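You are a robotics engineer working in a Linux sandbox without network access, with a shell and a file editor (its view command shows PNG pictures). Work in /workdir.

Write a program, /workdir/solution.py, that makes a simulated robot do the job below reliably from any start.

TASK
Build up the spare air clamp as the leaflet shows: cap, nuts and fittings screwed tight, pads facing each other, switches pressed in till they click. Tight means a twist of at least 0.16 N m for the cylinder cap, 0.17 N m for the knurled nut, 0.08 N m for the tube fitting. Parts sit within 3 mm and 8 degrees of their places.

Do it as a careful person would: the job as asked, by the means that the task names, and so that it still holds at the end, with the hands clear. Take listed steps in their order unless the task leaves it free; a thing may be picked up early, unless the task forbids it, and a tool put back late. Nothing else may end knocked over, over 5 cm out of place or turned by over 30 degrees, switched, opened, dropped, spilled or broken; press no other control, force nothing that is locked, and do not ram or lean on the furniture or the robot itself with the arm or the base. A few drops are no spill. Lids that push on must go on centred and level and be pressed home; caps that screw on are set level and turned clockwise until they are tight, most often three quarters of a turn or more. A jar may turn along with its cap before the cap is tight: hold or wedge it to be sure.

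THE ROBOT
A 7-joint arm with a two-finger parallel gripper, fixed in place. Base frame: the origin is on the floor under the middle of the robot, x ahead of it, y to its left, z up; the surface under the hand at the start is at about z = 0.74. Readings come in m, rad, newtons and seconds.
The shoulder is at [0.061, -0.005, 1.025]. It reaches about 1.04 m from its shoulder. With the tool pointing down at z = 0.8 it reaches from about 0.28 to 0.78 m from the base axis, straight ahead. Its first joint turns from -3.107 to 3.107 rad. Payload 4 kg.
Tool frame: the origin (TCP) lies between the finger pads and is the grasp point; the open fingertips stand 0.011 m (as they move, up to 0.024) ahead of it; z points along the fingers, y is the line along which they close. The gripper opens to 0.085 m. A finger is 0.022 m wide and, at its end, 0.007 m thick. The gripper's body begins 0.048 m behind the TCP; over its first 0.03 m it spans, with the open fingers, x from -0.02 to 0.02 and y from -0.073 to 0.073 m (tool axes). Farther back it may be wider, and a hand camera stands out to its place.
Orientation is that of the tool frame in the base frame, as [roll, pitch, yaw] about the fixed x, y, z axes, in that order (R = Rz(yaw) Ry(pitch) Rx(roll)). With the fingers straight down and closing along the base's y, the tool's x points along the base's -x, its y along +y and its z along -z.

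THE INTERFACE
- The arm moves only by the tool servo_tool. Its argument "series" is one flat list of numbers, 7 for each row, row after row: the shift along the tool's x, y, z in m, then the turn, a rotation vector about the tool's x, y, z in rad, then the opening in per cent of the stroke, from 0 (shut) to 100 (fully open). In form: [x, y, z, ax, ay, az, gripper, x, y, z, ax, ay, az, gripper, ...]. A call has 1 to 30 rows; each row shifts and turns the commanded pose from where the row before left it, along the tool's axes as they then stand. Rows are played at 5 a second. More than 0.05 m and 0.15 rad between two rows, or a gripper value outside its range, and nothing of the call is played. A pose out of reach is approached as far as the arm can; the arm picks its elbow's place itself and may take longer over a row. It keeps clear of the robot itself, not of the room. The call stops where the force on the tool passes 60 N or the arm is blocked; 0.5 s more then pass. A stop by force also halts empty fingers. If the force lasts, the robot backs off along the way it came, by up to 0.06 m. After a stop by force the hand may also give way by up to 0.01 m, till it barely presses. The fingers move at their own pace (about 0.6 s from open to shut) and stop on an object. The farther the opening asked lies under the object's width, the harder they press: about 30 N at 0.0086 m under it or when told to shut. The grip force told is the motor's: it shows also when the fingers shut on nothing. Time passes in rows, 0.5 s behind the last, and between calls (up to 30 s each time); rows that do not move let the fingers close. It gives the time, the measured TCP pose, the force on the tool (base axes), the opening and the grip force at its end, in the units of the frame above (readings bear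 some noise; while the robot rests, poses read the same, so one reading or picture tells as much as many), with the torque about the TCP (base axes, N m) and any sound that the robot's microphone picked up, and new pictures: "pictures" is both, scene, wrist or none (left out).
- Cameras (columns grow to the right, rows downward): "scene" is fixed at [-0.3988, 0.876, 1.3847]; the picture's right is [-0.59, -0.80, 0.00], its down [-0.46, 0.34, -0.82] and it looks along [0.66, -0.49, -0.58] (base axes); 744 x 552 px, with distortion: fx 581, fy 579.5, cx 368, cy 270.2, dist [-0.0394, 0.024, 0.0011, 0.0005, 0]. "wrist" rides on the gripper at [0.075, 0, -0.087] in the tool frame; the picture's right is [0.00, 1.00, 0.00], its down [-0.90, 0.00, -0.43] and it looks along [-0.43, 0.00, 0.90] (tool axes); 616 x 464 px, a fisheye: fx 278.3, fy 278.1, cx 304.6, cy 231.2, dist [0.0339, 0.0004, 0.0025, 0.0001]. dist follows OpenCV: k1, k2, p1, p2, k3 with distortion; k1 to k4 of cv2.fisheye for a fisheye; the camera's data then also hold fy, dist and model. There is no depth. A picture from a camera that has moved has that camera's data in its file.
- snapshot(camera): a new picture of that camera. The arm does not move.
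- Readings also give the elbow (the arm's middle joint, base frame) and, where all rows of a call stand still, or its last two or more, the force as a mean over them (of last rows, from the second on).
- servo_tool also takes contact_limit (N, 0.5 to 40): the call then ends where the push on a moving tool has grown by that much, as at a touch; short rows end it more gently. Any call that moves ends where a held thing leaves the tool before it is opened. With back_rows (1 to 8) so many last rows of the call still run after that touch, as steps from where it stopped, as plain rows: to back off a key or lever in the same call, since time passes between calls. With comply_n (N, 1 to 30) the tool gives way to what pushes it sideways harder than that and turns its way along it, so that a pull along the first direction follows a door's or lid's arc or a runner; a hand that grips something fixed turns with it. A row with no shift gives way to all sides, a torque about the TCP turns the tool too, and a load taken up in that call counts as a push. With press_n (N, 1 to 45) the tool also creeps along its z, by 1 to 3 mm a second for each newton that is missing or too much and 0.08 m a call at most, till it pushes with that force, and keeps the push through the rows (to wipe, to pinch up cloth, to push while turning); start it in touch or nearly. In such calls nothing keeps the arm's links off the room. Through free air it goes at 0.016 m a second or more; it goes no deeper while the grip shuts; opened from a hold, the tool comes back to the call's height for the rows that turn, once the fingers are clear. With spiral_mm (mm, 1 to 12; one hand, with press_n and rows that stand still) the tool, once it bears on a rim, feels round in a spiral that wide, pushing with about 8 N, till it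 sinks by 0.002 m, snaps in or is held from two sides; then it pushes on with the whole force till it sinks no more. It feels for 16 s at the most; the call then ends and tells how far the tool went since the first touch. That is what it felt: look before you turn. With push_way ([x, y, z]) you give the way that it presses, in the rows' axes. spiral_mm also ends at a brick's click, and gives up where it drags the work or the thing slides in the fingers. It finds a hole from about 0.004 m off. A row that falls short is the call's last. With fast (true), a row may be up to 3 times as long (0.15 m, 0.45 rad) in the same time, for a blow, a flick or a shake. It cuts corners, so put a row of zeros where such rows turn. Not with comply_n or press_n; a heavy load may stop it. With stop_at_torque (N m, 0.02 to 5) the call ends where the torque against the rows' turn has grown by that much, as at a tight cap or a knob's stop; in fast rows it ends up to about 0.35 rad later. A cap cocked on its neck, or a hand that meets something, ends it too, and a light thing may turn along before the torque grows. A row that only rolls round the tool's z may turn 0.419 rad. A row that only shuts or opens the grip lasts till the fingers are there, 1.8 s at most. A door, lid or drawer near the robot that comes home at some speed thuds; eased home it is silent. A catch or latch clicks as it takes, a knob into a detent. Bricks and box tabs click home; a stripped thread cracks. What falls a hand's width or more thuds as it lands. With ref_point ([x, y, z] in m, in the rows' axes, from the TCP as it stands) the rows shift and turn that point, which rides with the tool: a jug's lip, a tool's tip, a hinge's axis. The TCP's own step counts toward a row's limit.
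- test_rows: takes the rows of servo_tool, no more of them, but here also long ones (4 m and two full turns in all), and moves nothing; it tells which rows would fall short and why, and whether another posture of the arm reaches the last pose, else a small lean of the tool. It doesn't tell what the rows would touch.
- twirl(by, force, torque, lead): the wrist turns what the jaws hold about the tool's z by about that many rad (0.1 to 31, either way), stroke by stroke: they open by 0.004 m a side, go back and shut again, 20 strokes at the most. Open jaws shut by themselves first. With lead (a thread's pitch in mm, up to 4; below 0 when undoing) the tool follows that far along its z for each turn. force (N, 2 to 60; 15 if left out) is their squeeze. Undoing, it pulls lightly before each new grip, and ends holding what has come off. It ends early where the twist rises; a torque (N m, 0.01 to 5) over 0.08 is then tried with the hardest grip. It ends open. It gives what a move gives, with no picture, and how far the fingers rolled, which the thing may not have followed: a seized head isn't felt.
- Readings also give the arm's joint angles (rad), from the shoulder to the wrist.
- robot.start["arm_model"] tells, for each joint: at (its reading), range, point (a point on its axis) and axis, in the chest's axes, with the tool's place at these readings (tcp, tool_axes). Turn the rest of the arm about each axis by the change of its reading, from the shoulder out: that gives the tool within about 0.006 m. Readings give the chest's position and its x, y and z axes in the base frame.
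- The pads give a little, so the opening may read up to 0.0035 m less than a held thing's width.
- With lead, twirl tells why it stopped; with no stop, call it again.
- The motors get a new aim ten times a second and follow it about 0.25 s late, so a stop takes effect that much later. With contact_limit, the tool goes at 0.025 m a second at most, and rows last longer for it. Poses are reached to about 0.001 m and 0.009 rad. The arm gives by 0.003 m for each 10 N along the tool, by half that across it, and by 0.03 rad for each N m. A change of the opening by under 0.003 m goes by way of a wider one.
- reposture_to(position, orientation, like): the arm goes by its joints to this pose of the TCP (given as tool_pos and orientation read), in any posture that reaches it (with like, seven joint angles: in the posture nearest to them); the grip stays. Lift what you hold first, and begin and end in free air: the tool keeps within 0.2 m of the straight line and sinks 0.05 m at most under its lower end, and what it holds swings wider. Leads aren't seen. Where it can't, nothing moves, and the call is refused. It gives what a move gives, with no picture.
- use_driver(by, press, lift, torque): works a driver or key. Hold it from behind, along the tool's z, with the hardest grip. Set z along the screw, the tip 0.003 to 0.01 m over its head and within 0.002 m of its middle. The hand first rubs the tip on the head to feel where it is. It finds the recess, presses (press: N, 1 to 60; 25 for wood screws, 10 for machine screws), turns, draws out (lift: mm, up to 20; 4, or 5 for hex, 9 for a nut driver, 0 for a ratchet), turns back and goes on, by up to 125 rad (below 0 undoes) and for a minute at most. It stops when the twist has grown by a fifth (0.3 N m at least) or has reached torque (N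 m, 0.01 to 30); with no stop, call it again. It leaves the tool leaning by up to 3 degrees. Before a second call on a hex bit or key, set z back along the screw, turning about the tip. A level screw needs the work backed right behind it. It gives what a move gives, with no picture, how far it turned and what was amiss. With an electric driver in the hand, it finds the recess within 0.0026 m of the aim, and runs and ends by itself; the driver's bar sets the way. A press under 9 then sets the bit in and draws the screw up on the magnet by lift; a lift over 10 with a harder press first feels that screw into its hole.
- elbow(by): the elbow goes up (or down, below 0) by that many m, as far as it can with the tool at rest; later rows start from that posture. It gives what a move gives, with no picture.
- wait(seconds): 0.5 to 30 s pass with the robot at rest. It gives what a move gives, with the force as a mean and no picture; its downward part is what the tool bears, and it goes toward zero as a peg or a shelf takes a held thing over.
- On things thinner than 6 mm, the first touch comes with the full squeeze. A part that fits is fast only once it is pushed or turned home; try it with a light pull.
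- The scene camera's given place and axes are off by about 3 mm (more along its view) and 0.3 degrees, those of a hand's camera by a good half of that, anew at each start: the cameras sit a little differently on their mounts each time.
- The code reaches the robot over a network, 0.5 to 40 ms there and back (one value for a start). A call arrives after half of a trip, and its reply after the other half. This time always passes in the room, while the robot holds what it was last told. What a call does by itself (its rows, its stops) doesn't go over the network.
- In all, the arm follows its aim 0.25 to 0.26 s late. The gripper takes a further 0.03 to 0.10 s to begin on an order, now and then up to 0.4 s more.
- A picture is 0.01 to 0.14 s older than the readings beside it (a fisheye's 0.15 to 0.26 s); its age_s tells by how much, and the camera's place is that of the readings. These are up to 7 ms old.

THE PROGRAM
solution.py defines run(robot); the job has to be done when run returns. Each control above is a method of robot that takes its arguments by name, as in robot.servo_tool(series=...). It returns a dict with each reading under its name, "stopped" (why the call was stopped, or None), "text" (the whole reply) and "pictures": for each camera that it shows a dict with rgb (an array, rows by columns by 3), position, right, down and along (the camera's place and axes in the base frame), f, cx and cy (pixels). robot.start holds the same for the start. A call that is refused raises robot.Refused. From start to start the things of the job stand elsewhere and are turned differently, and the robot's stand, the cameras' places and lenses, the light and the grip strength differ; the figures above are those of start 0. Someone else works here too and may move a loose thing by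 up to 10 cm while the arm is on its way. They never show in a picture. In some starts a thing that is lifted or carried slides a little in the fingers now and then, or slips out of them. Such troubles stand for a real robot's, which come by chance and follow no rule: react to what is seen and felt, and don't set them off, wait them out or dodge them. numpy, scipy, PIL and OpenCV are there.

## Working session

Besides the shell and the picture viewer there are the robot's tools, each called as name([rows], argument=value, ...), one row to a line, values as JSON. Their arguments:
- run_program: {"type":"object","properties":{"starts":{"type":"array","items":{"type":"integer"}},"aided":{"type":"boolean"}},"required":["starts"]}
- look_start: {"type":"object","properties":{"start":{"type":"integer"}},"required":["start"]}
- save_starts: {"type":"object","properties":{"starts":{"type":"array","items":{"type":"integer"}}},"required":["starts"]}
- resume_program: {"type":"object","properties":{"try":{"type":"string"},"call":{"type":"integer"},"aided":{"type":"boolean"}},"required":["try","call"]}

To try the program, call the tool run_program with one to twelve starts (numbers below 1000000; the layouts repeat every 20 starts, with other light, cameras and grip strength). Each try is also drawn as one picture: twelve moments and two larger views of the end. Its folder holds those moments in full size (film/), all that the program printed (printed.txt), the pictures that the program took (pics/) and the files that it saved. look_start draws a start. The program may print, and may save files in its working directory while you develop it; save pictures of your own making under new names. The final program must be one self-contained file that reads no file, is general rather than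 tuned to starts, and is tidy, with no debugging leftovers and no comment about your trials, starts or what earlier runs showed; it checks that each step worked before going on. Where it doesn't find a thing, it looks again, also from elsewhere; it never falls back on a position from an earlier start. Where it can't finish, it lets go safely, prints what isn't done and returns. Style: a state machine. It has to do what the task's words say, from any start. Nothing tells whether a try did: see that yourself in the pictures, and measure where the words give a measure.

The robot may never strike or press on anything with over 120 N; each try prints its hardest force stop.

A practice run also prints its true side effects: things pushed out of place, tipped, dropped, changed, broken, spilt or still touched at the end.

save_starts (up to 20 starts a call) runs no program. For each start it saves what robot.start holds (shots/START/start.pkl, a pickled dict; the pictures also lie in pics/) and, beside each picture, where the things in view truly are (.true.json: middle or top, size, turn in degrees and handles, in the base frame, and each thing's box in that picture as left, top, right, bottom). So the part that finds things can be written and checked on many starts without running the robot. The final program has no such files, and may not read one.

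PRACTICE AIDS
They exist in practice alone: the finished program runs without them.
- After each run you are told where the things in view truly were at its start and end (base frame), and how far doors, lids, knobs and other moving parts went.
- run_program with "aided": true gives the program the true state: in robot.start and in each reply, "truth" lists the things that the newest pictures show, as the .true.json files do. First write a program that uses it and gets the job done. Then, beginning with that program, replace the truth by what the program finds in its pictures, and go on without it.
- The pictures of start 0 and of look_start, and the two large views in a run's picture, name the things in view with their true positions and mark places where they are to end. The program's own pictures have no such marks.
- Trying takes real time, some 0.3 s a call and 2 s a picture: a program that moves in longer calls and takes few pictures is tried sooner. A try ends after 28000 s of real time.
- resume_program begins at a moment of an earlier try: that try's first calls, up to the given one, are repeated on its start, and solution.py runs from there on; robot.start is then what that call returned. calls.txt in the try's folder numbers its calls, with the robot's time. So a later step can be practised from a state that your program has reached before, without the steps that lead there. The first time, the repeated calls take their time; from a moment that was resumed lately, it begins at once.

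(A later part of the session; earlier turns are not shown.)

```bash
cd /workdir; cat src/p4_arm.py
```

```text
# ---------------------------------------------------------------- the arm

SHOULDER = np.array([0.061, -0.005, 1.025])
UPPER_ARM, FOREARM, HAND = 0.4208, 0.3185, 0.3095
FULL_SPAN = 0.73
CAMERA = np.array([0.075, 0, -0.087])
STROKE = 0.085
ROLL_LIMIT = 2.7
Posture = namedtuple('Posture', 'span radius bend roll twist')


def facing(heading, lean=0.0):
    """The axes of a tool that points down, leaning towards the heading, which is the way its camera looks."""
    return turn(UP * heading) @ turn(-LEFT * lean) @ POSE_DOWN


def tilt_and_heading(T):
    tilt = swing(-UP, T[:3, 2])
    return tilt, yaw_of(turn(-tilt) @ T[:3, :3] @ POSE_DOWN)


def lean_of(T):
    return np.arccos(np.clip(-T[2, 2], -1, 1))


def azimuth(position):
    return np.arctan2(position[1] - SHOULDER[1], position[0] - SHOULDER[0])


def remoteness(position):
    """How far a place on the table is from where the arm is most nimble."""
    return abs(length((position - SHOULDER)[:2]) - 0.52)


def posture(T):
    """With the elbow up: how far the wrist is from the shoulder and from its axis, and its bend, roll and twist."""
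    wrist = T[:3, 3] - HAND * T[:3, 2] - SHOULDER
    span, radius = length(wrist), length(wrist[:2])
    cosine = (span ** 2 + FOREARM ** 2 - UPPER_ARM ** 2) / (2 * span * FOREARM)
    slope = np.arctan2(wrist[2], radius) - np.arccos(np.clip(cosine, -1, 1))
    forearm = np.array([*(np.cos(slope) * wrist[:2] / radius), np.sin(slope)])
    hinge = unit(np.cross(forearm, T[:3, 2]))
    return Posture(span, radius, np.arccos(forearm @ T[:3, 2]), np.arctan2(hinge @ T[:3, 0], -hinge @ T[:3, 1]),
                   np.arccos(np.clip(hinge @ unit(np.cross(UP, wrist)), -1, 1)))


def leeway(T):
    """How far the wrist is from poses in which it may straighten and then fold over the wrong way, in rad."""
    wrist = posture(T)
    return min(1.3 - wrist.twist, wrist.bend - 0.35 - lean_of(T) * (0.25 + 0.22 * abs(wrist.roll)))


def reachable(T):
    span, radius, bend, roll, _ = posture(T)
    return 0.3 < span < FULL_SPAN and radius > 0.25 and bend < 1.93 and abs(roll) < ROLL_LIMIT and leeway(T) > 0


def raised(T, by):
    """The pose, higher up by so much, and tilted about the TCP if the arm would be too short otherwise."""
    T = shifted(T, UP * by)
    side = turn(UP * azimuth(T[:3, 3])) @ LEFT
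    tilted = (turned(T, -side * tilt * DEG, T[:3, 3]) for tilt in range(20))
    return next((one for one in tilted if posture(one).span < FULL_SPAN), T)


def lookout(spot, heading, height):
    """A pose with the camera this high over the spot, tilted as far as it takes to reach it, or None."""
    upright = pose(spot + UP * height, facing(heading)) @ pose(-CAMERA)
    side = turn(UP * azimuth(spot)) @ LEFT
    tilted = (turned(upright, side * tilt * DEG, spot) for tilt in sorted(range(-40, 41, 4), key=abs))
    return next((T for T in tilted if reachable(T) and posture(T).span < 0.69), None)


def between(A, B, step, roll=None):
    """Poses from A to B, a row apart: straight, or round the robot if the wrist's roll at A is given."""
    (tilt_a, heading_a), (tilt_b, heading_b) = tilt_and_heading(A), tilt_and_heading(B)
    a, b = A[:3, 3], B[:3, 3]
    spin, sweep = wrap(heading_b - heading_a), 0.0
    if roll is not None:
        sweep = wrap(azimuth(b) - azimuth(a))
        spin += 2 * np.pi * round((posture(B).roll - roll + sweep - spin) / (2 * np.pi))
    b = SHOULDER + turn(-UP * sweep) @ (b - SHOULDER)
    way = np.hypot(length(b - a), sweep * max(length((a - SHOULDER)[:2]), length((b - SHOULDER)[:2])))
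    count = max(1, int(np.ceil(max(way / step, (abs(spin) + length(tilt_b - tilt_a)) / 0.145) - 0.01)))
    return [pose(SHOULDER + turn(UP * sweep * u) @ (a + u * (b - a) - SHOULDER),
                 turn(tilt_a + u * (tilt_b - tilt_a)) @ facing(heading_a + u * spin))
            for u in np.arange(1, count + 1) / count]


class Arm:
    """Keeps the last readings, the commanded pose (aim) and the commanded opening (width)."""

    def __init__(self, robot):
        self.robot = robot
        self.reply = robot.start
        self.aim = self.tool
        self.clicked = False
        self.width = min(self.opening, STROKE)
        self.camera = inverse(self.tool) @ place_of(robot.start['pictures']['wrist'])

    @property
    def tool(self):
        return pose(self.reply['tool_pos'], Rotation.from_euler('xyz', self.reply['orientation']).as_matrix())

    @property
    def opening(self):
        return self.reply['opening']

    @property
    def roll(self):
        """The wrist's roll as posture tells it, in the turn where the last joint stands."""
        joint = self.reply['joint angles'][6]
        return joint + wrap(posture(self.aim).roll - joint)

    @property
    def tangled(self):
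        """Whether the wrist is bent the wrong way, so that its joints aren't where posture tells."""
        *_, twist, bend, _ = self.reply['joint angles']
        return bend < 0.1 or abs(twist) > 2

    def play(self, steps, **options):
        """Runs through (pose, width) steps, in shifts of whole tenths of a mm. Tells whether it got to the end."""
        for first in range(0, len(steps), 30):
            poses, series = [self.aim], []
            for T, self.width in steps[first:first + 30]:
                move = inverse(poses[-1]) @ T
                shift = np.round(move[:3, 3], 4)
                poses.append(pose(apply(poses[-1], shift), T[:3, :3]))
                series += [*shift, *turn_of(move[:3, :3]), np.clip(100 * self.width / STROKE, 0, 100)]
            self.reply = self.robot.servo_tool(series=[float(x) for x in series], pictures='none', **options)
            self.aim = poses[-1]
            self.clicked |= any(sound in self.reply['text'] for sound in ('snap', 'click'))
            if self.reply['stopped'] or 'out of reach' in self.reply['text']:
                self.aim = self.halted(poses)
                return False
        return True

    def halted(self, poses):
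        """The commanded pose after a stop: the measured one, or as far along the rows as the tool got."""
        if 'now the measured one' in self.reply['text']:
            return self.tool
        here = self.tool[:3, 3]
        options = []
        for A, B in zip(poses, poses[1:]):
            way = B[:3, 3] - A[:3, 3]
            options.append(shifted(A, way * np.clip((here - A[:3, 3]) @ way / (way @ way + 1e-12), 0, 1)))
        aim = min(options, key=lambda T: length(T[:3, 3] - here))
        astray = length(aim[:3, 3] - here) > 4 * MM or length(turn_of(aim[:3, :3].T @ self.tool[:3, :3])) > 0.04
        return self.tool if astray else aim

    def follow(self, poses, width=None, **options):
        return self.play([(T, self.width if width is None else width) for T in poses], **options)

    def move(self, target, step=20 * MM, **options):
        return self.follow(between(self.aim, target, step), **options)

    def shift(self, by, step=20 * MM, **options):
        return self.move(shifted(self.aim, by), step, **options)

    def descend(self, target, stages, limit, point=(0, 0, 0)):
        """Comes down to the target in stages of (height, row length), and tells whether it met nothing.

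        After each stage the aim is trimmed by how far the point, given in the tool's frame, is off.
        """
        trim, up = np.zeros(3), unit(UP - target[2, 1] * target[:3, 1])
        for height, step in stages:
            goal = shifted(target, up * height * MM)
            if not self.move(shifted(goal, trim), step * MM, contact_limit=limit):
                return False
            trim += 0.7 * (apply(goal, point) - apply(self.tool, point))
        return True

    def grip(self, width):
        self.follow([self.aim], width)

    def rest(self):
        self.reply = self.robot.wait(seconds=0.5)

    def look(self, camera='wrist'):
        if camera == 'scene':
            picture = self.robot.snapshot(camera=camera)['pictures'][camera]
            return View(picture, place_of(picture))
        self.rest()
        picture = self.robot.snapshot(camera=camera)['pictures'][camera]
        return View(picture, self.tool @ self.camera, hand(self.tool, self.opening))

    def unfold(self):
        """Brings a backward shoulder or a tangled wrist into the usual posture, high above the bench."""
        bearing = azimuth(self.aim[:3, 3])
        high = SHOULDER + turn(UP * bearing) @ (0.33, 0, 0.1)
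        any(self.move(pose(high, self.aim[:3, :3]), 45 * MM) for _ in range(8))
        target = pose(high, facing(bearing + np.pi / 2))
        if self.aim[2, 3] < TABLE + 0.25:
            return
        try:
            self.reply = self.robot.reposture_to(
                position=high.tolist(), orientation=Rotation.from_matrix(target[:3, :3]).as_euler('xyz').tolist(),
                like=[bearing, 0.15, 0, 1.5, 0, 1.5, posture(target).roll])
            self.aim = target
        except self.robot.Refused:
            pass
```

```bash
cd /workdir; cat src/p5_bench.py
```

```text
# ---------------------------------------------------------------- planning

HOVER = 75 * MM
ROOM = 12 * MM
DRAG = 35 * MM
LEANS = np.arange(-60, 46, 7.5) * DEG
SKEWS = np.arange(-30, 31, 15) * DEG
PROBE = Shape(rods=[(0, 0, 2, 0, 10, '')], step=10)


def tool_for(T, grip, side=1, lean=0.0, edge=0):
    """The tool's pose to take a part at T. With edge at 1 or -1 a corner of the pads takes it."""
    axis = side * T[:3, :3] @ grip.axis
    axes = facing(np.arctan2(-axis[0], axis[1]), lean)
    on_pads = (6.5 * MM * edge, 0, fingertip(grip.width) - (6 - 1.5 * abs(edge)) * MM)
    return pose(apply(T, grip.point), turn(swing(axes[:, 1], axis)) @ axes) @ pose(-np.array(on_pads))


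@dataclass
class Seat:
    """The place of a part on the clamp. The hand is free to turn a round part by arc to either side."""
    kind: Kind
    pose: np.ndarray
    arc: float = 0.0

    @property
    def first_stroke(self):
        return min(self.arc, 0.6) if self.kind.thread else 0.0

    def at(self, height, yaw=0.0):
        """The part's pose with its foot at this height over the table, in mm."""
        return self.pose @ flat(0, 0, (height - self.kind.seated) * MM, yaw)

    def bears(self, thing):
        """Whether the thing stands in or on the seat."""
        return thing.upright and length((thing.pose - self.pose)[:2, 3]) < 3 * MM

    def may_hold(self, thing):
        """Whether the thing looks as if it had slid in."""
        off = (thing.pose - self.at(self.kind.home))[:3, 3]
        return thing.down[2] < -0.97 and length(off[:2]) < 4 * MM and off[2] < (self.kind.slack + 1) * MM

    def is_filled_by(self, thing):
        return bool(thing) and self.bears(thing) and abs((thing.pose - self.pose)[2, 3]) < 3.5 * MM


@dataclass
class Grasp:
    """A way to pick up a thing. hold is the thing's pose in the tool's frame.

    goal is the thing as it is to be set down, if it can't be fitted from this hold.
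    """
    thing: Thing
    grip: Grip
    tool: np.ndarray
    hold: np.ndarray
    opening: float
    cost: float
    goal: Thing = None


class Bench:
    """What is known of the table: the clamp, the leaflet, the mat's outline, the loose and the fitted things."""

    def __init__(self, clamp):
        self.clamp, self.leaflet, self.mat = clamp, None, None
        self.loose, self.fitted = [], {}

    def bodies(self, *but):
        return [body for body in (self.clamp, self.leaflet, *self.fitted.values(), *self.loose)
                if body and body not in but]

    def room(self, tool, width, load=None, but=None):
        """How near the hand and its load come to anything on the table."""
        others = self.bodies(but)
        gap = hand(tool, width).gap(others)
        return Body(load.shape, tool @ load.pose).gap(others, gap) if load else gap

    def inside(self, point):
        """How far the point is inside of the mat's outline."""
        return cv2.pointPolygonTest(np.float32(self.mat / MM), point[:2] / MM, True) * MM

    def search(self, views, centre, half, cell, kinds):
        """Things of these kinds that the views show and that aren't known yet."""
        known = self.bodies(self.leaflet)
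        return find_things(lay_out(views, centre, half, cell, self.mat, self.leaflet, known), kinds, known)

    def sightings(self, views, kind):
        """A few points at which a thing of this kind may lie unnoticed."""
        known = self.bodies(self.leaflet)
        return sightings(lay_out(views, self.clamp.middle, 0.5, 2 * MM, self.mat, self.leaflet, known), kind)[:3]

    def identify(self, views, kind, point, expected=None):
        known = self.bodies(self.leaflet)
        plans = lay_out(views, point, 0.2, 1.5 * MM, self.mat, self.leaflet, known)
        return identify_in_space(plans, kind, point, known, expected)

    def take_stock(self, views, kinds, wide):
        """Finds the leaflet, the mat within wide of the clamp, and the loose things of these kinds.

        Returns those that are not where one was known to be.
        """
        centre, before = self.clamp.pose[:3, 3], self.loose
        plans = [Plan(view, centre, 0.5, 3 * MM) for view in views]
        self.leaflet = find_leaflet(plans, self.clamp) or self.leaflet
        self.mat = mat_outline(plans, self.clamp, wide)
        seen = [settle(views, thing, self.bodies(thing)) for thing in before]
        self.loose = [thing for thing in seen if thing.score > 0.5]
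        missing = Counter(kinds) - Counter(thing.kind for thing in self.loose)
        self.loose += self.search(views, centre, 0.5, 2 * MM, list(missing.elements()))
        return [thing for thing in self.loose
                if not (thing.upright and any(length(thing.middle - old.middle) < 2 * MM for old in before))]

    def refresh(self, view, centre, target=None):
        """Brings the loose things round the centre up to date. Returns the target as it now stands, if it is seen."""
        missing, renewed = [], {}
        for thing in list(self.loose):
            if thing.kind is RACK or length((thing.middle - centre)[:2]) > 170 * MM:
                continue
            cover = self.bodies(thing)
            if thing is target or in_sight(view, thing, cover):
                self.loose.remove(thing)
                seen = polish([view], settle([view], thing, cover), cover)
                if thing is target and thing.kind is PAD and abs(thing.down[0]) < 0.5:
                    seen = right_way_round(view, seen, cover)
                if seen.score > 0.45:
                    renewed[thing] = seen
                    self.loose.append(seen)
                else:
                    missing.append(thing)
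        found = self.search([view], centre, 0.22, 1.5 * MM, [thing.kind for thing in missing]) if missing else []
        for thing in missing:
            alike = [other for other in found if other.kind is thing.kind]
            if alike:
                renewed[thing] = min(alike, key=lambda other: length(other.middle - thing.middle))
                found.remove(renewed[thing])
            if alike or thing is not target:
                self.loose.append(renewed.get(thing, thing))
        return renewed.get(target)

    def seat(self, kind, index):
        x, y, yaw = kind.seats[index]
        T = self.clamp.pose @ flat(x * MM, y * MM, kind.seated * MM, yaw * DEG)
        if kind is PAD:
            T = self.fitted[JAW, index].pose @ inverse(self.seat(JAW, index).pose) @ T
        if not kind.round:
            return Seat(kind, T)
        grip, runs = kind.grips[0], [[]]
        for heading in azimuth(T[:3, 3]) + np.arange(40, 321, 5) * DEG:
            tool = tool_for(flat(*T[:3, 3], heading) @ pose(UP * MM * (0 if kind.thread else kind.home - kind.seated)), grip)
            if reachable(tool) and self.room(tool, grip.width + 8 * MM) > 2 * MM:
                runs[-1].append(heading)
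            else:
                runs.append([])
        run = max(runs, key=len) or [yaw_of(T) + np.pi / 2]
        return Seat(kind, flat(*T[:3, 3], np.mean(run)), np.ptp(run) / 2)

    def route(self, start, roll, goal, width, load=None):
        """Poses from start to goal that keep clear of everything, or None."""
        def clear(poses, room):
            return (all(0.25 < posture(T).span < FULL_SPAN + 5 * MM and leeway(T) > least for T in poses)
                    and all(self.room(T, width, load) >= room for T in poses))

        def high(poses):
            bodies = [body for T in poses for body in (hand(T, width), load and Body(load.shape, T @ load.pose))]
            return min(body.bottom for body in bodies if body) > TABLE + 58 * MM

        def via(T, height, pull, plumb):
            T = turned(T, -tilt_and_heading(T)[0] * plumb, T[:3, 3])
            return raised(shifted(T, turn(UP * azimuth(T[:3, 3])) @ (-pull, 0, 0)), height - T[2, 3])

        top, least = max(start[2, 3], goal[2, 3]), min(0, leeway(start), leeway(goal)) - 0.05
        vias = [(start, goal)] + [(via(start, top + rise, *way), via(goal, top + rise, *way))
                                  for *way, rise in product((0, 0.05, 0.1), (0, 1), (0, 0.03, 0.06, 0.1))]
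        near = 0.7 * min(ROOM, self.room(start, width, load), self.room(goal, width, load))
        for a, b in vias:
            across = between(a, b, ROOM, roll)
            if high(across) and clear(across, ROOM) and clear(between(start, a, ROOM) + between(b, goal, ROOM), near):
                legs = between(start, a, 30 * MM), between(a, b, 40 * MM, roll), between(b, goal, 25 * MM)
                return [*legs[0], a, *legs[1], b, *legs[2]]
        return None

    def grasp(self, thing, T, grip, side, lean, skew):
        """A way to take the thing, seen as standing at T, or None. The fingers turn it by skew as they shut."""
        T = turned(T, UP * skew, apply(T, grip.point))
        tools = []
        for edge in grip.edges:
            low = tool_for(T, grip, side, lean, edge)
            if not (reachable(low) and reachable(shifted(low, UP * 30 * MM))):
                continue
            least = max(0, 1.5 * MM - headroom(low, grip.width))
            for lift in least + np.array((0,) if thing.upright else (0, 2, 4, 6)) * MM:
                tool = shifted(low, UP * lift)
                x, _, z = apply(inverse(tool) @ T, grip.point)
                if (depth := min(11 * MM - abs(x), fingertip(grip.width) - z)) > 0.4 * MM:
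                    tools.append((0.3 * abs(edge) + 50 * lift + max(0, 1.5 - depth / (2 * MM)), tool))
        for (cost, tool), spare in product(sorted(tools, key=lambda pair: pair[0]), np.array((16, 8)) * MM + abs(skew) * 24 * MM):
            room = self.room(tool, grip.width + spare, but=thing)
            if (room > 1.5 * MM and hand(tool, grip.width + spare).gap([thing]) > 1 * MM
                    and (thing.upright or self.room(tool, grip.width, but=thing) > 0.5 * MM)):
                cost += ((3 * MM / room) ** 2 + 4 * MM / spare + abs(lean) + 6 * abs(skew) + 0.5 * (side < 0)
                         + 0.1 * abs(posture(tool).roll) + 3 * abs(tool[2, 1]))
                return Grasp(thing, grip, tool, inverse(tool) @ T, grip.width + spare, cost)
        return None

    def grasps(self, thing, grips, leans, skews=(0,)):
        """The ways to take the thing with these grips, leans and skews, the best first."""
        kind = thing.kind
        if abs(thing.down[2]) > 0.8:
            spins = 2 * np.pi * np.arange(kind.spins) / kind.spins
        else:
            spins = np.array((0, -30, 30) if kind.round else (0,)) * DEG
        sides = (1,) if kind.round and len(spins) == kind.spins else SIDES
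        found = [self.grasp(thing, T, grip, *way)
                 for T, grip, *way in product([thing.pose @ flat(0, 0, 0, spin) for spin in spins], grips, sides, leans,
                                              skews if thing.upright and not kind.round else (0,))
                 if abs(T[2, :3] @ grip.axis) < 0.6]
        return sorted(filter(None, found), key=lambda grasp: grasp.cost)

    def suits(self, seat, hold, but):
        """Whether a part in this hold can be brought home."""
        kind = seat.kind
        width = kind.grips[0].width + 8 * MM
        tools = [seat.at(kind.home, yaw) @ inverse(hold) for yaw in (0, -seat.first_stroke)]
        return (all(reachable(tool) and self.room(tool, width, but=but) > 1.5 * MM for tool in tools)
                and reachable(seat.at(kind.rim + 15) @ inverse(hold)))

    def on_seat(self, view, seat, heights):
        """The part as the view shows it in its seat, with its foot at about one of these heights, or None."""
        cover = [Body(CLAMP.shape, shifted(self.clamp.pose, -UP * 2 * MM)), *self.fitted.values()]
        things = [Thing.of(seat.kind, seat.at(height)) for height in heights]
        if seat.kind is JAW:
            things = [settle([view], thing, cover) for thing in things]
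        seen = max((locate_on_seat(view, thing, cover) for thing in things), key=lambda thing: thing.score)
        colour, _ = likeness([Plan(view, seen.middle, 0.22, 1.5 * MM)], seen)
        return seen if seen.score + colour / 2 > seat.kind.sure else None

    def spots(self, thing):
        """A few free places on the mat to set the thing down, well within reach."""
        rated = []
        for x, y in product(np.arange(-200, 121, 40) * MM, np.arange(-280, 281, 40) * MM):
            spot = apply(self.clamp.pose, (x, y, 0))
            room = min(self.inside(spot), Body(PROBE, pose(spot)).gap(self.bodies(thing), 80 * MM))
            if room > thing.shape.radius + 12 * MM:
                rated.append((0.3 * remoteness(spot) + 0.05 * length(spot - thing.middle) - room, spot))
        spots = []
        for _, spot in sorted(rated, key=lambda pair: pair[0]):
            if all(length(spot - other) > 70 * MM for other in spots):
                spots.append(spot)
        return spots[:4]

    def goals(self, thing, hold, width, rests, spots):
        """The thing as it could be let go from this hold, to rest in these ways at these spots."""
        slant = thing.kind.slant * DEG
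        for down in rests:
            way = hold[:3, :3] @ down
            lean = np.arctan2(way[0], way[2])
            lean -= np.clip(lean - np.clip(lean, -50 * DEG, 40 * DEG), -slant, slant)
            for spot, bearing in product(spots if abs(way[1]) < 0.1 else (), (180, 135, 225, 90, 270, 45, 315, 0)):
                T = pose(axes=facing(azimuth(spot) + bearing * DEG, lean)) @ hold
                body = Body(thing.shape, T)
                T = shifted(T, spot - (*body.middle[:2], body.bottom))
                fall = -1.5 * MM - headroom(T @ inverse(hold), width)
                if fall > (0 if down[2] < -0.9 else 6 * MM):
                    break
                T = shifted(T, UP * max(fall, 0))
                tool = T @ inverse(hold)
                if (reachable(tool) and reachable(shifted(tool, UP * HOVER))
                        and self.room(tool, width + 12 * MM, but=thing) > 8 * MM):
                    yield Thing.of(thing.kind, T)

    def plan(self, thing, seat, moves, spots):
        """The first grasp of a way to bring the thing home that sets it down this often on the way, or None."""
        kind = thing.kind
        if moves == 0:
            grasps = (grasp for lean in (0, 3, 8, 15, 25) if thing.upright
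                      for grasp in self.grasps(thing, kind.grips[:1], {-lean * DEG, lean * DEG}))
            return next((grasp for grasp in grasps if self.suits(seat, grasp.hold, thing)), None)
        rests = [down for down in kind.rests if down[2] < (-0.9, 0.8, 2)[moves - 1]]
        options = (replace(grasp, goal=goal, cost=grasp.cost + 2 * lean_of(goal.pose @ inverse(grasp.hold)) ** 2)
                   for grasp in self.grasps(thing, kind.grips, LEANS, SKEWS)
                   for goal in islice(self.goals(thing, grasp.hold, grasp.grip.width, rests, spots), 4))
        return next((grasp for grasp in sorted(islice(options, 200), key=lambda grasp: grasp.cost)[:12]
                     if self.without(thing).plan(grasp.goal.settled, seat, moves - 1, spots)), None)

    def drag(self, thing):
        """A way to draw the thing into the open under the shut fingertips: the tool's first pose and its shift, or None."""
        others, corners = self.bodies(thing), apply(thing.pose, thing.shape.corners)
        top = corners[:, 2].max()
        crest = np.array([*corners[corners[:, 2] > top - 2 * MM, :2].mean(0), top])
        rated = []
        for way in [turn(UP * angle) @ AHEAD for angle in np.arange(0, 360, 22.5) * DEG]:
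            path = [Body(thing.shape, shifted(thing.pose, way * DRAG * u + UP * 1 * MM)) for u in np.linspace(0, 1, 9)]
            if max(body.overlap(others) for body in path) <= path[0].overlap(others) and self.inside(path[-1].middle) > 25 * MM:
                rated.append((path[-1].gap(others, 40 * MM) - 0.3 * remoteness(path[-1].middle), way))
        for _, way in sorted(rated, key=lambda pair: -pair[0]):
            for lean, ahead, quarter in product((0, -20, 20), (0, 6, 9.5), range(4)):
                axes = facing(np.arctan2(way[1], way[0]) + quarter * np.pi / 2, lean * DEG)
                tool = pose(crest + way * ahead * MM, axes) @ pose((-9 * MM * np.sign(lean), 0, -fingertip(0)))
                tools = [shifted(tool, way * DRAG * u) for u in np.linspace(0, 1, 4)]
                if (ahead < (10 if quarter % 2 == lean == 0 else 7)
                        and all(reachable(T) and self.room(T, 0, but=thing) > 1.5 * MM for T in tools)):
                    return tool, way * DRAG
        return None

    def without(self, thing):
        bench = copy(self)
        bench.loose = [other for other in self.loose if other is not thing]
        return bench

    def choose(self, things, seat):
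        """The easiest grasp that helps to bring one of these things home, or None."""
        for moves in range(4):
            plans = [self.plan(thing, seat, moves, self.spots(thing) if moves else ()) for thing in things]
            if any(plans):
                return min(filter(None, plans), key=lambda grasp: grasp.cost)
        return None
```

```bash
cd /workdir; cat src/p6_job.py
```

```text
# ---------------------------------------------------------------- the job

# Places of the camera in the clamp's frame: x, y, heading and height. The first survey ends close over the clamp.
SURVEYS = ([(0.06, y, 180, 0.38) for y in (-0.24, 0, 0.24)]
           + [(-0.02, 0.04, -90, 0.25), (-0.02, -0.04, 90, 0.25), (0.05, 0, 180, 0.22)],
           [(x, y * np.sign(x), 180, 0.27) for x in (-0.08, 0.14) for y in (-0.3, -0.1, 0.1, 0.3)],
           [(x, y * np.sign(x), heading, 0.3) for x, heading in ((-0.12, 135), (0.1, 225)) for y in (-0.36, -0.12, 0.12, 0.36)])
CLOSE_LOOKS = ((0.07, 0, 180), (-0.02, 0.08, 180), (-0.02, -0.08, 180), (-0.06, 0, 0), (0, 0.07, -90), (0, -0.07, 90))
PECKS = [(0, 0)] + [(0.8 * np.cos(angle), 0.8 * np.sin(angle)) for angle in np.array((0, 180, 60, 240, 120, 300)) * DEG]
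MOST_SETBACKS, MOST_STATES = 12, 120


class Setback(Exception):
    """A step didn't work out."""


class State(Enum):
    FIND_CLAMP = auto()
    SURVEY = auto()
    EXAMINE = auto()
    INSPECT = auto()
    CHOOSE = auto()
    DRAG = auto()
    APPROACH = auto()
    PICK = auto()
    SET_DOWN = auto()
    ALIGN = auto()
    INSERT = auto()
    SCREW = auto()
    TIGHTEN = auto()
    RELEASE = auto()
    CHECK = auto()
    RECOVER = auto()
    GIVE_UP = auto()
    PARK = auto()
    DONE = auto()


class Job:
    """The state machine. Each state is the method of its name, which returns the next state."""

    def __init__(self, robot):
        self.arm = Arm(robot)
        self.todo = [(kind, index) for kind in PARTS for index in range(len(kind.seats))]
        self.bench = self.frame = self.seat = self.grasp = self.load = self.failed = None
        self.surveys = self.setbacks = self.states = self.wound = 0
        self.first_views, self.views, self.doubtful, self.finds, self.examined = [], [], [], [], []
        self.seat_touched = False

    def run(self):
        state = State.FIND_CLAMP
        while state is not State.DONE:
            state = self.step(state)
        left = ', '.join(f'{kind.name} {index + 1}' for kind, index in self.todo)
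        print(f'Not done: {left}.' if left else 'The air clamp is built up.')

    def step(self, state):
        ending = state in (State.GIVE_UP, State.PARK)
        self.states += 1
        if not ending and (self.setbacks > MOST_SETBACKS or self.states > MOST_STATES):
            return State.GIVE_UP
        try:
            return getattr(self, state.name.lower())()
        except (Setback, self.arm.robot.Refused) as trouble:
            print(f'{state.name.lower()}: {trouble}')
            self.setbacks, self.failed = self.setbacks + 1, state
            return State.DONE if ending else State.RECOVER

    # ------------------------------------------------------------ helpers

    @property
    def holding(self):
        return -4.5 * MM < self.arm.opening - self.grasp.grip.width < 2.5 * MM

    @property
    def height(self):
        """How high the foot of the load is over the table, in mm."""
        return ((self.arm.tool @ self.load.pose)[2, 3] - TABLE) / MM

    @property
    def lacking(self):
        """Whether fewer parts of the present kind are known than are still to be fitted."""
        kind = self.todo[0][0]
        return sum(thing.kind is kind for thing in self.bench.loose) < sum(other is kind for other, _ in self.todo)

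    def require(self, arrived=True):
        if self.load and not self.holding:
            raise Setback(f'the {self.load.kind.name} has left the fingers')
        if not arrived or self.arm.tangled:
            raise Setback('the arm did not get there as planned')

    def travel(self, goal, width=None):
        arm = self.arm
        path = self.bench.route(arm.aim, arm.roll, goal, max(width or 0, arm.opening), self.load)
        if path is None:
            raise Setback('there is no free way')
        self.require(arm.follow(path, width))

    def rise(self, by=HOVER):
        """Goes straight up, gently at first."""
        first = raised(self.arm.aim, min(by, 30 * MM))
        return self.arm.follow(between(self.arm.aim, first, 8 * MM) + between(first, raised(self.arm.aim, by), 20 * MM))

    def let_go(self):
        """Stops pushing, opens a little and rises."""
        arm = self.arm
        arm.shift(UP * max(0, arm.tool[2, 3] - arm.aim[2, 3]))
        arm.grip(arm.opening + 8 * MM)
        self.load = None
        self.rise()

    def look_at_load(self):
        view = self.arm.look()
        self.require()
        self.load = locate_load(view, self.arm.tool, self.load, self.bench.bodies())
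        return view

    def look_from(self, spot, heading, height):
        """A view of a spot from above, with the heading given in the clamp's frame. None if there is no way there."""
        arm = self.arm
        place = lookout(spot, yaw_of(self.frame) + heading * DEG, height)
        path = place is not None and self.bench.route(arm.aim, arm.roll, place, STROKE)
        arrived = path and arm.follow(path, STROKE)
        self.require()
        return arm.look() if arrived else None

    def look_round(self, point):
        """Up to four close views of a point."""
        views = (self.look_from(point + self.frame[:3, :3] @ (x, y, 0), heading, 0.18) for x, y, heading in CLOSE_LOOKS)
        return list(islice(filter(None, views), 4))

    def look_at_seat(self, heights):
        """The part on its seat, sought from two sides, or None."""
        views = filter(None, (self.look_from(self.seat.pose[:3, 3], heading, 0.2) for heading in (150, 210)))
        return next(filter(None, (self.bench.on_seat(view, self.seat, heights) for view in views)), None)

    def push_home(self):
        """Pushes the load down into its seat. Tells whether it was stopped where it should be."""
        kind = self.seat.kind
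        self.arm.shift(UP * min(0, kind.home - 4.5 - self.height) * MM, 1.2 * MM, contact_limit=kind.push)
        self.require()
        return self.arm.clicked if kind is SWITCH else kind.seated - 2.5 < self.height < kind.home + kind.slack

    def on_thread(self, yaw):
        """The tool's pose that holds the part at this yaw, as far down its thread as it has been turned."""
        kind = self.seat.kind
        height = max(kind.seated, kind.home - kind.thread.lead * self.wound / (2 * np.pi))
        return tool_for(self.seat.at(height, yaw), kind.grips[0])

    def regrip(self, to):
        """Steps that open the fingers, centre them on the thread, roll back to this yaw and shut."""
        aim = self.arm.aim
        yaw = wrap(tilt_and_heading(aim)[1] - tilt_and_heading(self.on_thread(0))[1])
        back = [self.on_thread(way) for way in np.linspace(yaw, to, int(abs(to - yaw) / 0.41) + 2)[1:]]
        wide = self.seat.kind.grips[0].width + 8 * MM
        return [(T, wide) for T in [aim, *between(aim, self.on_thread(yaw), 10 * MM), *back]] + [(back[-1], 0)]

    def stroke(self, yaw, by, row):
        """Steps that turn the part clockwise from this yaw, which counts as turned."""
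        count, steps = int(np.ceil(by / row)), []
        for i in range(count):
            self.wound += by / count
            steps.append((self.on_thread(yaw - by * (i + 1) / count), 0))
        return steps

    def new_goal(self):
        """A free place to set the load down, upright if its hold allows."""
        thing = Thing.of(self.load.kind, self.arm.tool @ self.load.pose)
        goals = self.bench.goals(thing, self.load.pose, self.grasp.grip.width, thing.kind.rests, self.bench.spots(thing))
        self.grasp.goal = next(goals, None)
        if self.grasp.goal is None:
            raise Setback(f'there is no place to set the {thing.kind.name} down')

    def lower_onto_goal(self):
        target = self.grasp.goal.pose @ inverse(self.load.pose)
        self.travel(raised(target, HOVER))
        self.arm.descend(target, ((25, 10), (8, 4), (-3, 1.2)), 3)
        self.require()
        self.doubtful = [self.grasp.goal.settled]
        self.bench.loose += self.doubtful
        self.let_go()

    # ------------------------------------------------------------ finding

    def find_clamp(self):
        arm = self.arm
        picture = arm.robot.start['pictures']['scene']
        clamp = find_clamp(View(picture, place_of(picture)))
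        if arm.tangled or arm.reply['joint angles'][1] < 0:
            arm.unfold()
        for bearing in np.array((0, 40, 80, -40, -80)) * DEG:
            if clamp:
                break
            spot = (*SHOULDER[:2], TABLE) + turn(UP * bearing) @ (0.55, 0, 0)
            arm.follow(between(arm.aim, lookout(spot, bearing + np.pi, 0.48), 40 * MM, arm.roll), STROKE)
            clamp = find_clamp(arm.look()) or find_clamp(arm.look('scene'))
        if clamp is None:
            print('The clamp body is nowhere to be seen.')
            return State.DONE
        self.bench, self.frame = Bench(clamp), clamp.pose
        return State.SURVEY

    def survey(self):
        arm, bench = self.arm, self.bench
        places = SURVEYS[self.surveys % len(SURVEYS)]
        self.surveys += 1
        views = list(filter(None, (self.look_from(apply(self.frame, (x, y, 0)), *way) for x, y, *way in places)))
        if len(views) < 2:
            raise Setback('the bench could not be looked over')
        if not self.first_views:
            clamp, mount = calibrate(views, bench.clamp)
            if clamp.score < 0.35:
                raise Setback('the clamp body is not seen clearly')
            bench.clamp, arm.camera = clamp, arm.camera @ mount
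            views = [view.corrected(mount) for view in views]
        new = bench.take_stock(views, [RACK] + [kind for kind, _ in self.todo], 0.33 + 0.04 * min(self.surveys, 3))
        if not self.first_views:
            self.first_views = views
            return State.CHOOSE
        self.views = [view.against(self.first_views) for view in views]
        self.doubtful = [thing for thing in new if thing.kind is self.todo[0][0]]
        return State.EXAMINE

    def examine(self):
        """Makes sure how a part lies that has fallen or been turned over, and seeks one that isn't found yet."""
        bench, kind = self.bench, self.todo[0][0]
        bench.loose = [thing for thing in bench.loose if thing not in self.doubtful]
        places = [(thing.middle, thing) for thing in self.doubtful]
        if self.views and self.lacking:
            places += [(point, None) for point in bench.sightings(self.views, kind)]
        self.finds = []
        for point, expected in places:
            if not self.lacking or any(length(point - thing.middle) < 25 * MM for thing in self.finds):
                continue
            views = self.look_round(point) + self.views
            if thing := len(views) > 1 and bench.identify(views, kind, point, expected):
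                self.finds.append(thing)
                self.examined.append(thing)
                if self.seat.may_hold(thing):
                    self.seat_touched = True
                    return State.INSPECT
                bench.loose += [thing] if thing.score > (0.4 if expected else 0.55) else []
        return State.INSPECT if self.lacking else State.CHOOSE

    def inspect(self):
        """A part that is still missing may have come to rest in its seat. If not, the best of the poor finds is tried."""
        kind = self.todo[0][0]
        seen = self.seat_touched and self.look_at_seat([kind.seated] if kind is SPRING else {kind.seated, kind.home})
        self.seat_touched = False
        if seen and kind is SPRING:
            return State.CHECK
        poor = sorted((thing for thing in self.finds if thing not in self.bench.loose), key=lambda thing: thing.score)
        self.bench.loose += [seen] if seen else poor[-1:]
        return State.CHOOSE

    def choose(self):
        if not self.todo:
            return State.PARK
        kind, index = self.todo[0]
        self.seat = self.bench.seat(kind, index)
        things = [thing for thing in self.bench.loose if thing.kind is kind]
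        self.doubtful = [thing for thing in things if not thing.upright and thing not in self.examined]
        if self.doubtful:
            return State.EXAMINE
        urgent = list(filter(self.seat.bears, things)) or [thing for thing in things if thing in self.examined]
        self.grasp = self.bench.choose(urgent or things, self.seat)
        if self.grasp and not (self.lacking and self.surveys < len(SURVEYS)):
            return State.PICK if self.grasp.thing in self.examined else State.APPROACH
        self.setbacks += 1
        if self.lacking:
            print(f'A {kind.name} is missing; looking again.')
            return State.SURVEY
        self.doubtful = (urgent or things)[:1]
        return State.DRAG if self.doubtful[0] in self.examined else State.EXAMINE

    def drag(self):
        """Draws a part that the fingers can't get round into the open."""
        arm, bench, thing = self.arm, self.bench, self.doubtful[0]
        way = bench.drag(thing)
        if way is None:
            raise Setback(f'the {thing.kind.name} is out of reach')
        tool, shift = way
        self.travel(raised(tool, HOVER), 0)
        bench.loose.remove(thing)
        self.surveys, self.views = 0, []
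        self.require(arm.descend(tool, ((30, 10), (6, 4)), 4))
        arm.shift(-UP * 9 * MM, 1.2 * MM, contact_limit=3)
        arm.shift(shift, 3 * MM, press_n=5)
        arm.aim = arm.tool
        self.require(self.rise())
        return State.SURVEY

    # ------------------------------------------------------------ fetching

    def approach(self):
        expected = self.grasp.thing
        self.travel(raised(self.grasp.tool, HOVER), self.grasp.opening)
        thing = self.bench.refresh(self.arm.look(), expected.middle, expected)
        if thing is None:
            print(f'The {expected.kind.name} is not where it was; looking again.')
            return State.SURVEY
        self.grasp = self.bench.choose([thing], self.seat) if thing.upright else None
        if self.grasp is None:
            return State.CHOOSE
        return State.PICK if length(thing.middle - expected.middle) < 8 * MM else State.APPROACH

    def pick(self):
        arm, grasp, thing = self.arm, self.grasp, self.grasp.thing
        self.travel(raised(grasp.tool, HOVER), grasp.opening)
        self.bench.loose.remove(thing)
        self.surveys, self.views = 0, []
        self.require(arm.descend(grasp.tool, ((30, 10), (10, 5), (3, 2), (0, 1.5)), 6))
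        arm.grip(0)
        if not self.holding:
            raise Setback(f'the fingers missed the {thing.kind.name}')
        if thing.kind is SWITCH and not grasp.goal and abs(arm.opening - grasp.grip.width) > 1.1 * MM:
            self.bench.loose.append(Thing.of(SWITCH, thing.pose @ flat(0, 0, 0, np.pi / 2)))
            self.let_go()
            return State.CHOOSE
        off = inverse(arm.tool) @ grasp.tool
        self.load = Thing.of(thing.kind, pose(off[:3, 3] * (1, 0, 1), turn(turn_of(off[:3, :3]) * LEFT)) @ grasp.hold)
        self.seat_touched = True
        if self.seat.bears(thing) and self.push_home():
            return State.SCREW if thing.kind.thread else State.RELEASE
        self.require(self.rise())
        return State.SET_DOWN if grasp.goal else State.ALIGN

    def set_down(self):
        goal = self.grasp.goal
        self.travel(raised(goal.pose @ inverse(self.load.pose), HOVER))
        self.bench.refresh(self.look_at_load(), goal.middle)
        if self.bench.room(goal.pose @ inverse(self.load.pose), self.arm.opening + 8 * MM, self.load) < 4 * MM:
            self.new_goal()
            return State.SET_DOWN
        self.lower_onto_goal()
        return State.CHOOSE if self.grasp.thing.upright and goal.upright else State.EXAMINE

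    # ------------------------------------------------------------ fitting

    def align(self):
        bench, (kind, index) = self.bench, self.todo[0]
        at_rim = self.seat.at(kind.rim) @ inverse(self.load.pose)
        hovers = [raised(at_rim, by * MM) for by in range(18, 100, 8)]
        self.travel(next((T for T in hovers if bench.room(T, self.arm.opening, self.load) > ROOM + 2 * MM), hovers[-1]))
        view = self.look_at_load()
        if kind is PAD:
            jaw = bench.fitted[JAW, index]
            cover = [*bench.bodies(jaw), Body(kind.shape, self.arm.tool @ self.load.pose)]
            seen = settle([view], jaw, cover, (3, 2, 1.5, 1.2))
            if seen.score > 0.35:
                bench.fitted[JAW, index] = seen
            self.seat = bench.seat(kind, index)
        return State.INSERT

    def insert(self):
        arm, seat, kind = self.arm, self.seat, self.seat.kind
        start, arm.clicked = kind.rim + 2, False
        for peck in PECKS:
            target = pose((*np.multiply(peck, MM), 0)) @ seat.at(start) @ inverse(self.load.pose)
            arm.descend(target, ((10, 6), (5, 1.5), (2, 1), (0, 1))[any(peck):], kind.push, self.load.pose[:3, 3])
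            self.require()
            if self.push_home():
                return State.SCREW if kind.thread else State.RELEASE
            start = min(self.height + 2, kind.rim + 2)
            arm.shift(UP * 8 * MM, 2 * MM)
        raise Setback(f'the {kind.name} does not slide in')

    def screw(self):
        """Runs the part down its thread, stroke by stroke, till little more than the last twist is left."""
        arm, seat, thread = self.arm, self.seat, self.seat.kind.thread
        self.wound = seat.first_stroke
        self.require(arm.follow([shifted(turned(arm.aim, -UP * self.wound * u, seat.pose[:3, 3]), -UP * u * 1.2 * MM)
                                 for u in np.linspace(0, 1, 6)[1:]]))
        while (left := 2 * np.pi * thread.turns - 1.0 - self.wound) > 0.1:
            self.require(arm.play(self.regrip(seat.arc) + self.stroke(seat.arc, min(2 * seat.arc, left), 0.41)))
            if arm.reply['ft_torque'][2] > thread.tight + 0.06:
                break
        return State.TIGHTEN

    def tighten(self):
        """Turns on till the twist has stopped two strokes. A grip that slips is asked for less, but always enough."""
        arm, tight, arc = self.arm, self.seat.kind.thread.tight, min(self.seat.arc, 0.5)
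        stops = 0
        for slipped in range(18):
            self.require(arm.play(self.regrip(arc)))
            twist = max(tight + 0.04, 1.6 * tight + 0.03 - 0.02 * max(0, slipped - stops - 1))
            arrived = arm.play(self.stroke(arc, 2 * arc, 0.15), stop_at_torque=twist)
            stopped = 'torque grew' in arm.reply['text']
            self.require(arrived or stopped)
            stops += stopped
            if stops == 2:
                return State.RELEASE
        raise Setback(f'the {self.seat.kind.name} does not get tight')

    def release(self):
        self.let_go()
        return State.CHECK

    def check(self):
        kind, heights = self.seat.kind, [self.seat.kind.seated]
        seen = self.bench.on_seat(self.arm.look(), self.seat, heights)
        if not self.seat.is_filled_by(seen):
            seen = self.look_at_seat(heights)
        if not self.seat.is_filled_by(seen):
            raise Setback(f'the {kind.name} is not seen in its place')
        T = shifted(seen.pose, UP * (self.seat.pose - seen.pose)[2, 3]) if kind is JAW else self.seat.pose
        self.bench.fitted[self.todo.pop(0)] = Thing.of(kind, T)
        self.setbacks = self.states = 0
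        self.seat_touched = False
        return State.CHOOSE

    # ------------------------------------------------------------ ending

    def recover(self):
        """Gets the hand free and up. A part that is still held is taken back to the table for a new grip."""
        arm = self.arm
        arm.rest()
        if self.load and (not self.holding or self.failed in (State.SCREW, State.TIGHTEN)):
            self.load = None
        if not self.load:
            arm.grip(min(max(arm.width, arm.opening + 8 * MM), STROKE))
        self.rise(max(0, TABLE + 0.15 - arm.aim[2, 3]))
        if arm.tangled:
            arm.unfold()
        if not self.load:
            return State.SURVEY
        self.new_goal()
        return State.SET_DOWN

    def give_up(self):
        """Sets down what the hand holds: in a free place, or else on whatever lies below."""
        if self.load and self.holding:
            try:
                self.rise(max(0, TABLE + 0.15 - self.arm.aim[2, 3]))
                self.new_goal()
                self.lower_onto_goal()
            except Setback:
                self.arm.shift(UP * (TABLE - self.arm.aim[2, 3]), 4 * MM, contact_limit=3)
                self.let_go()
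        return State.PARK

    def park(self):
        self.rise(max(0, TABLE + 0.25 - self.arm.aim[2, 3]))
        return State.DONE


def run(robot):
    Job(robot).run()
```

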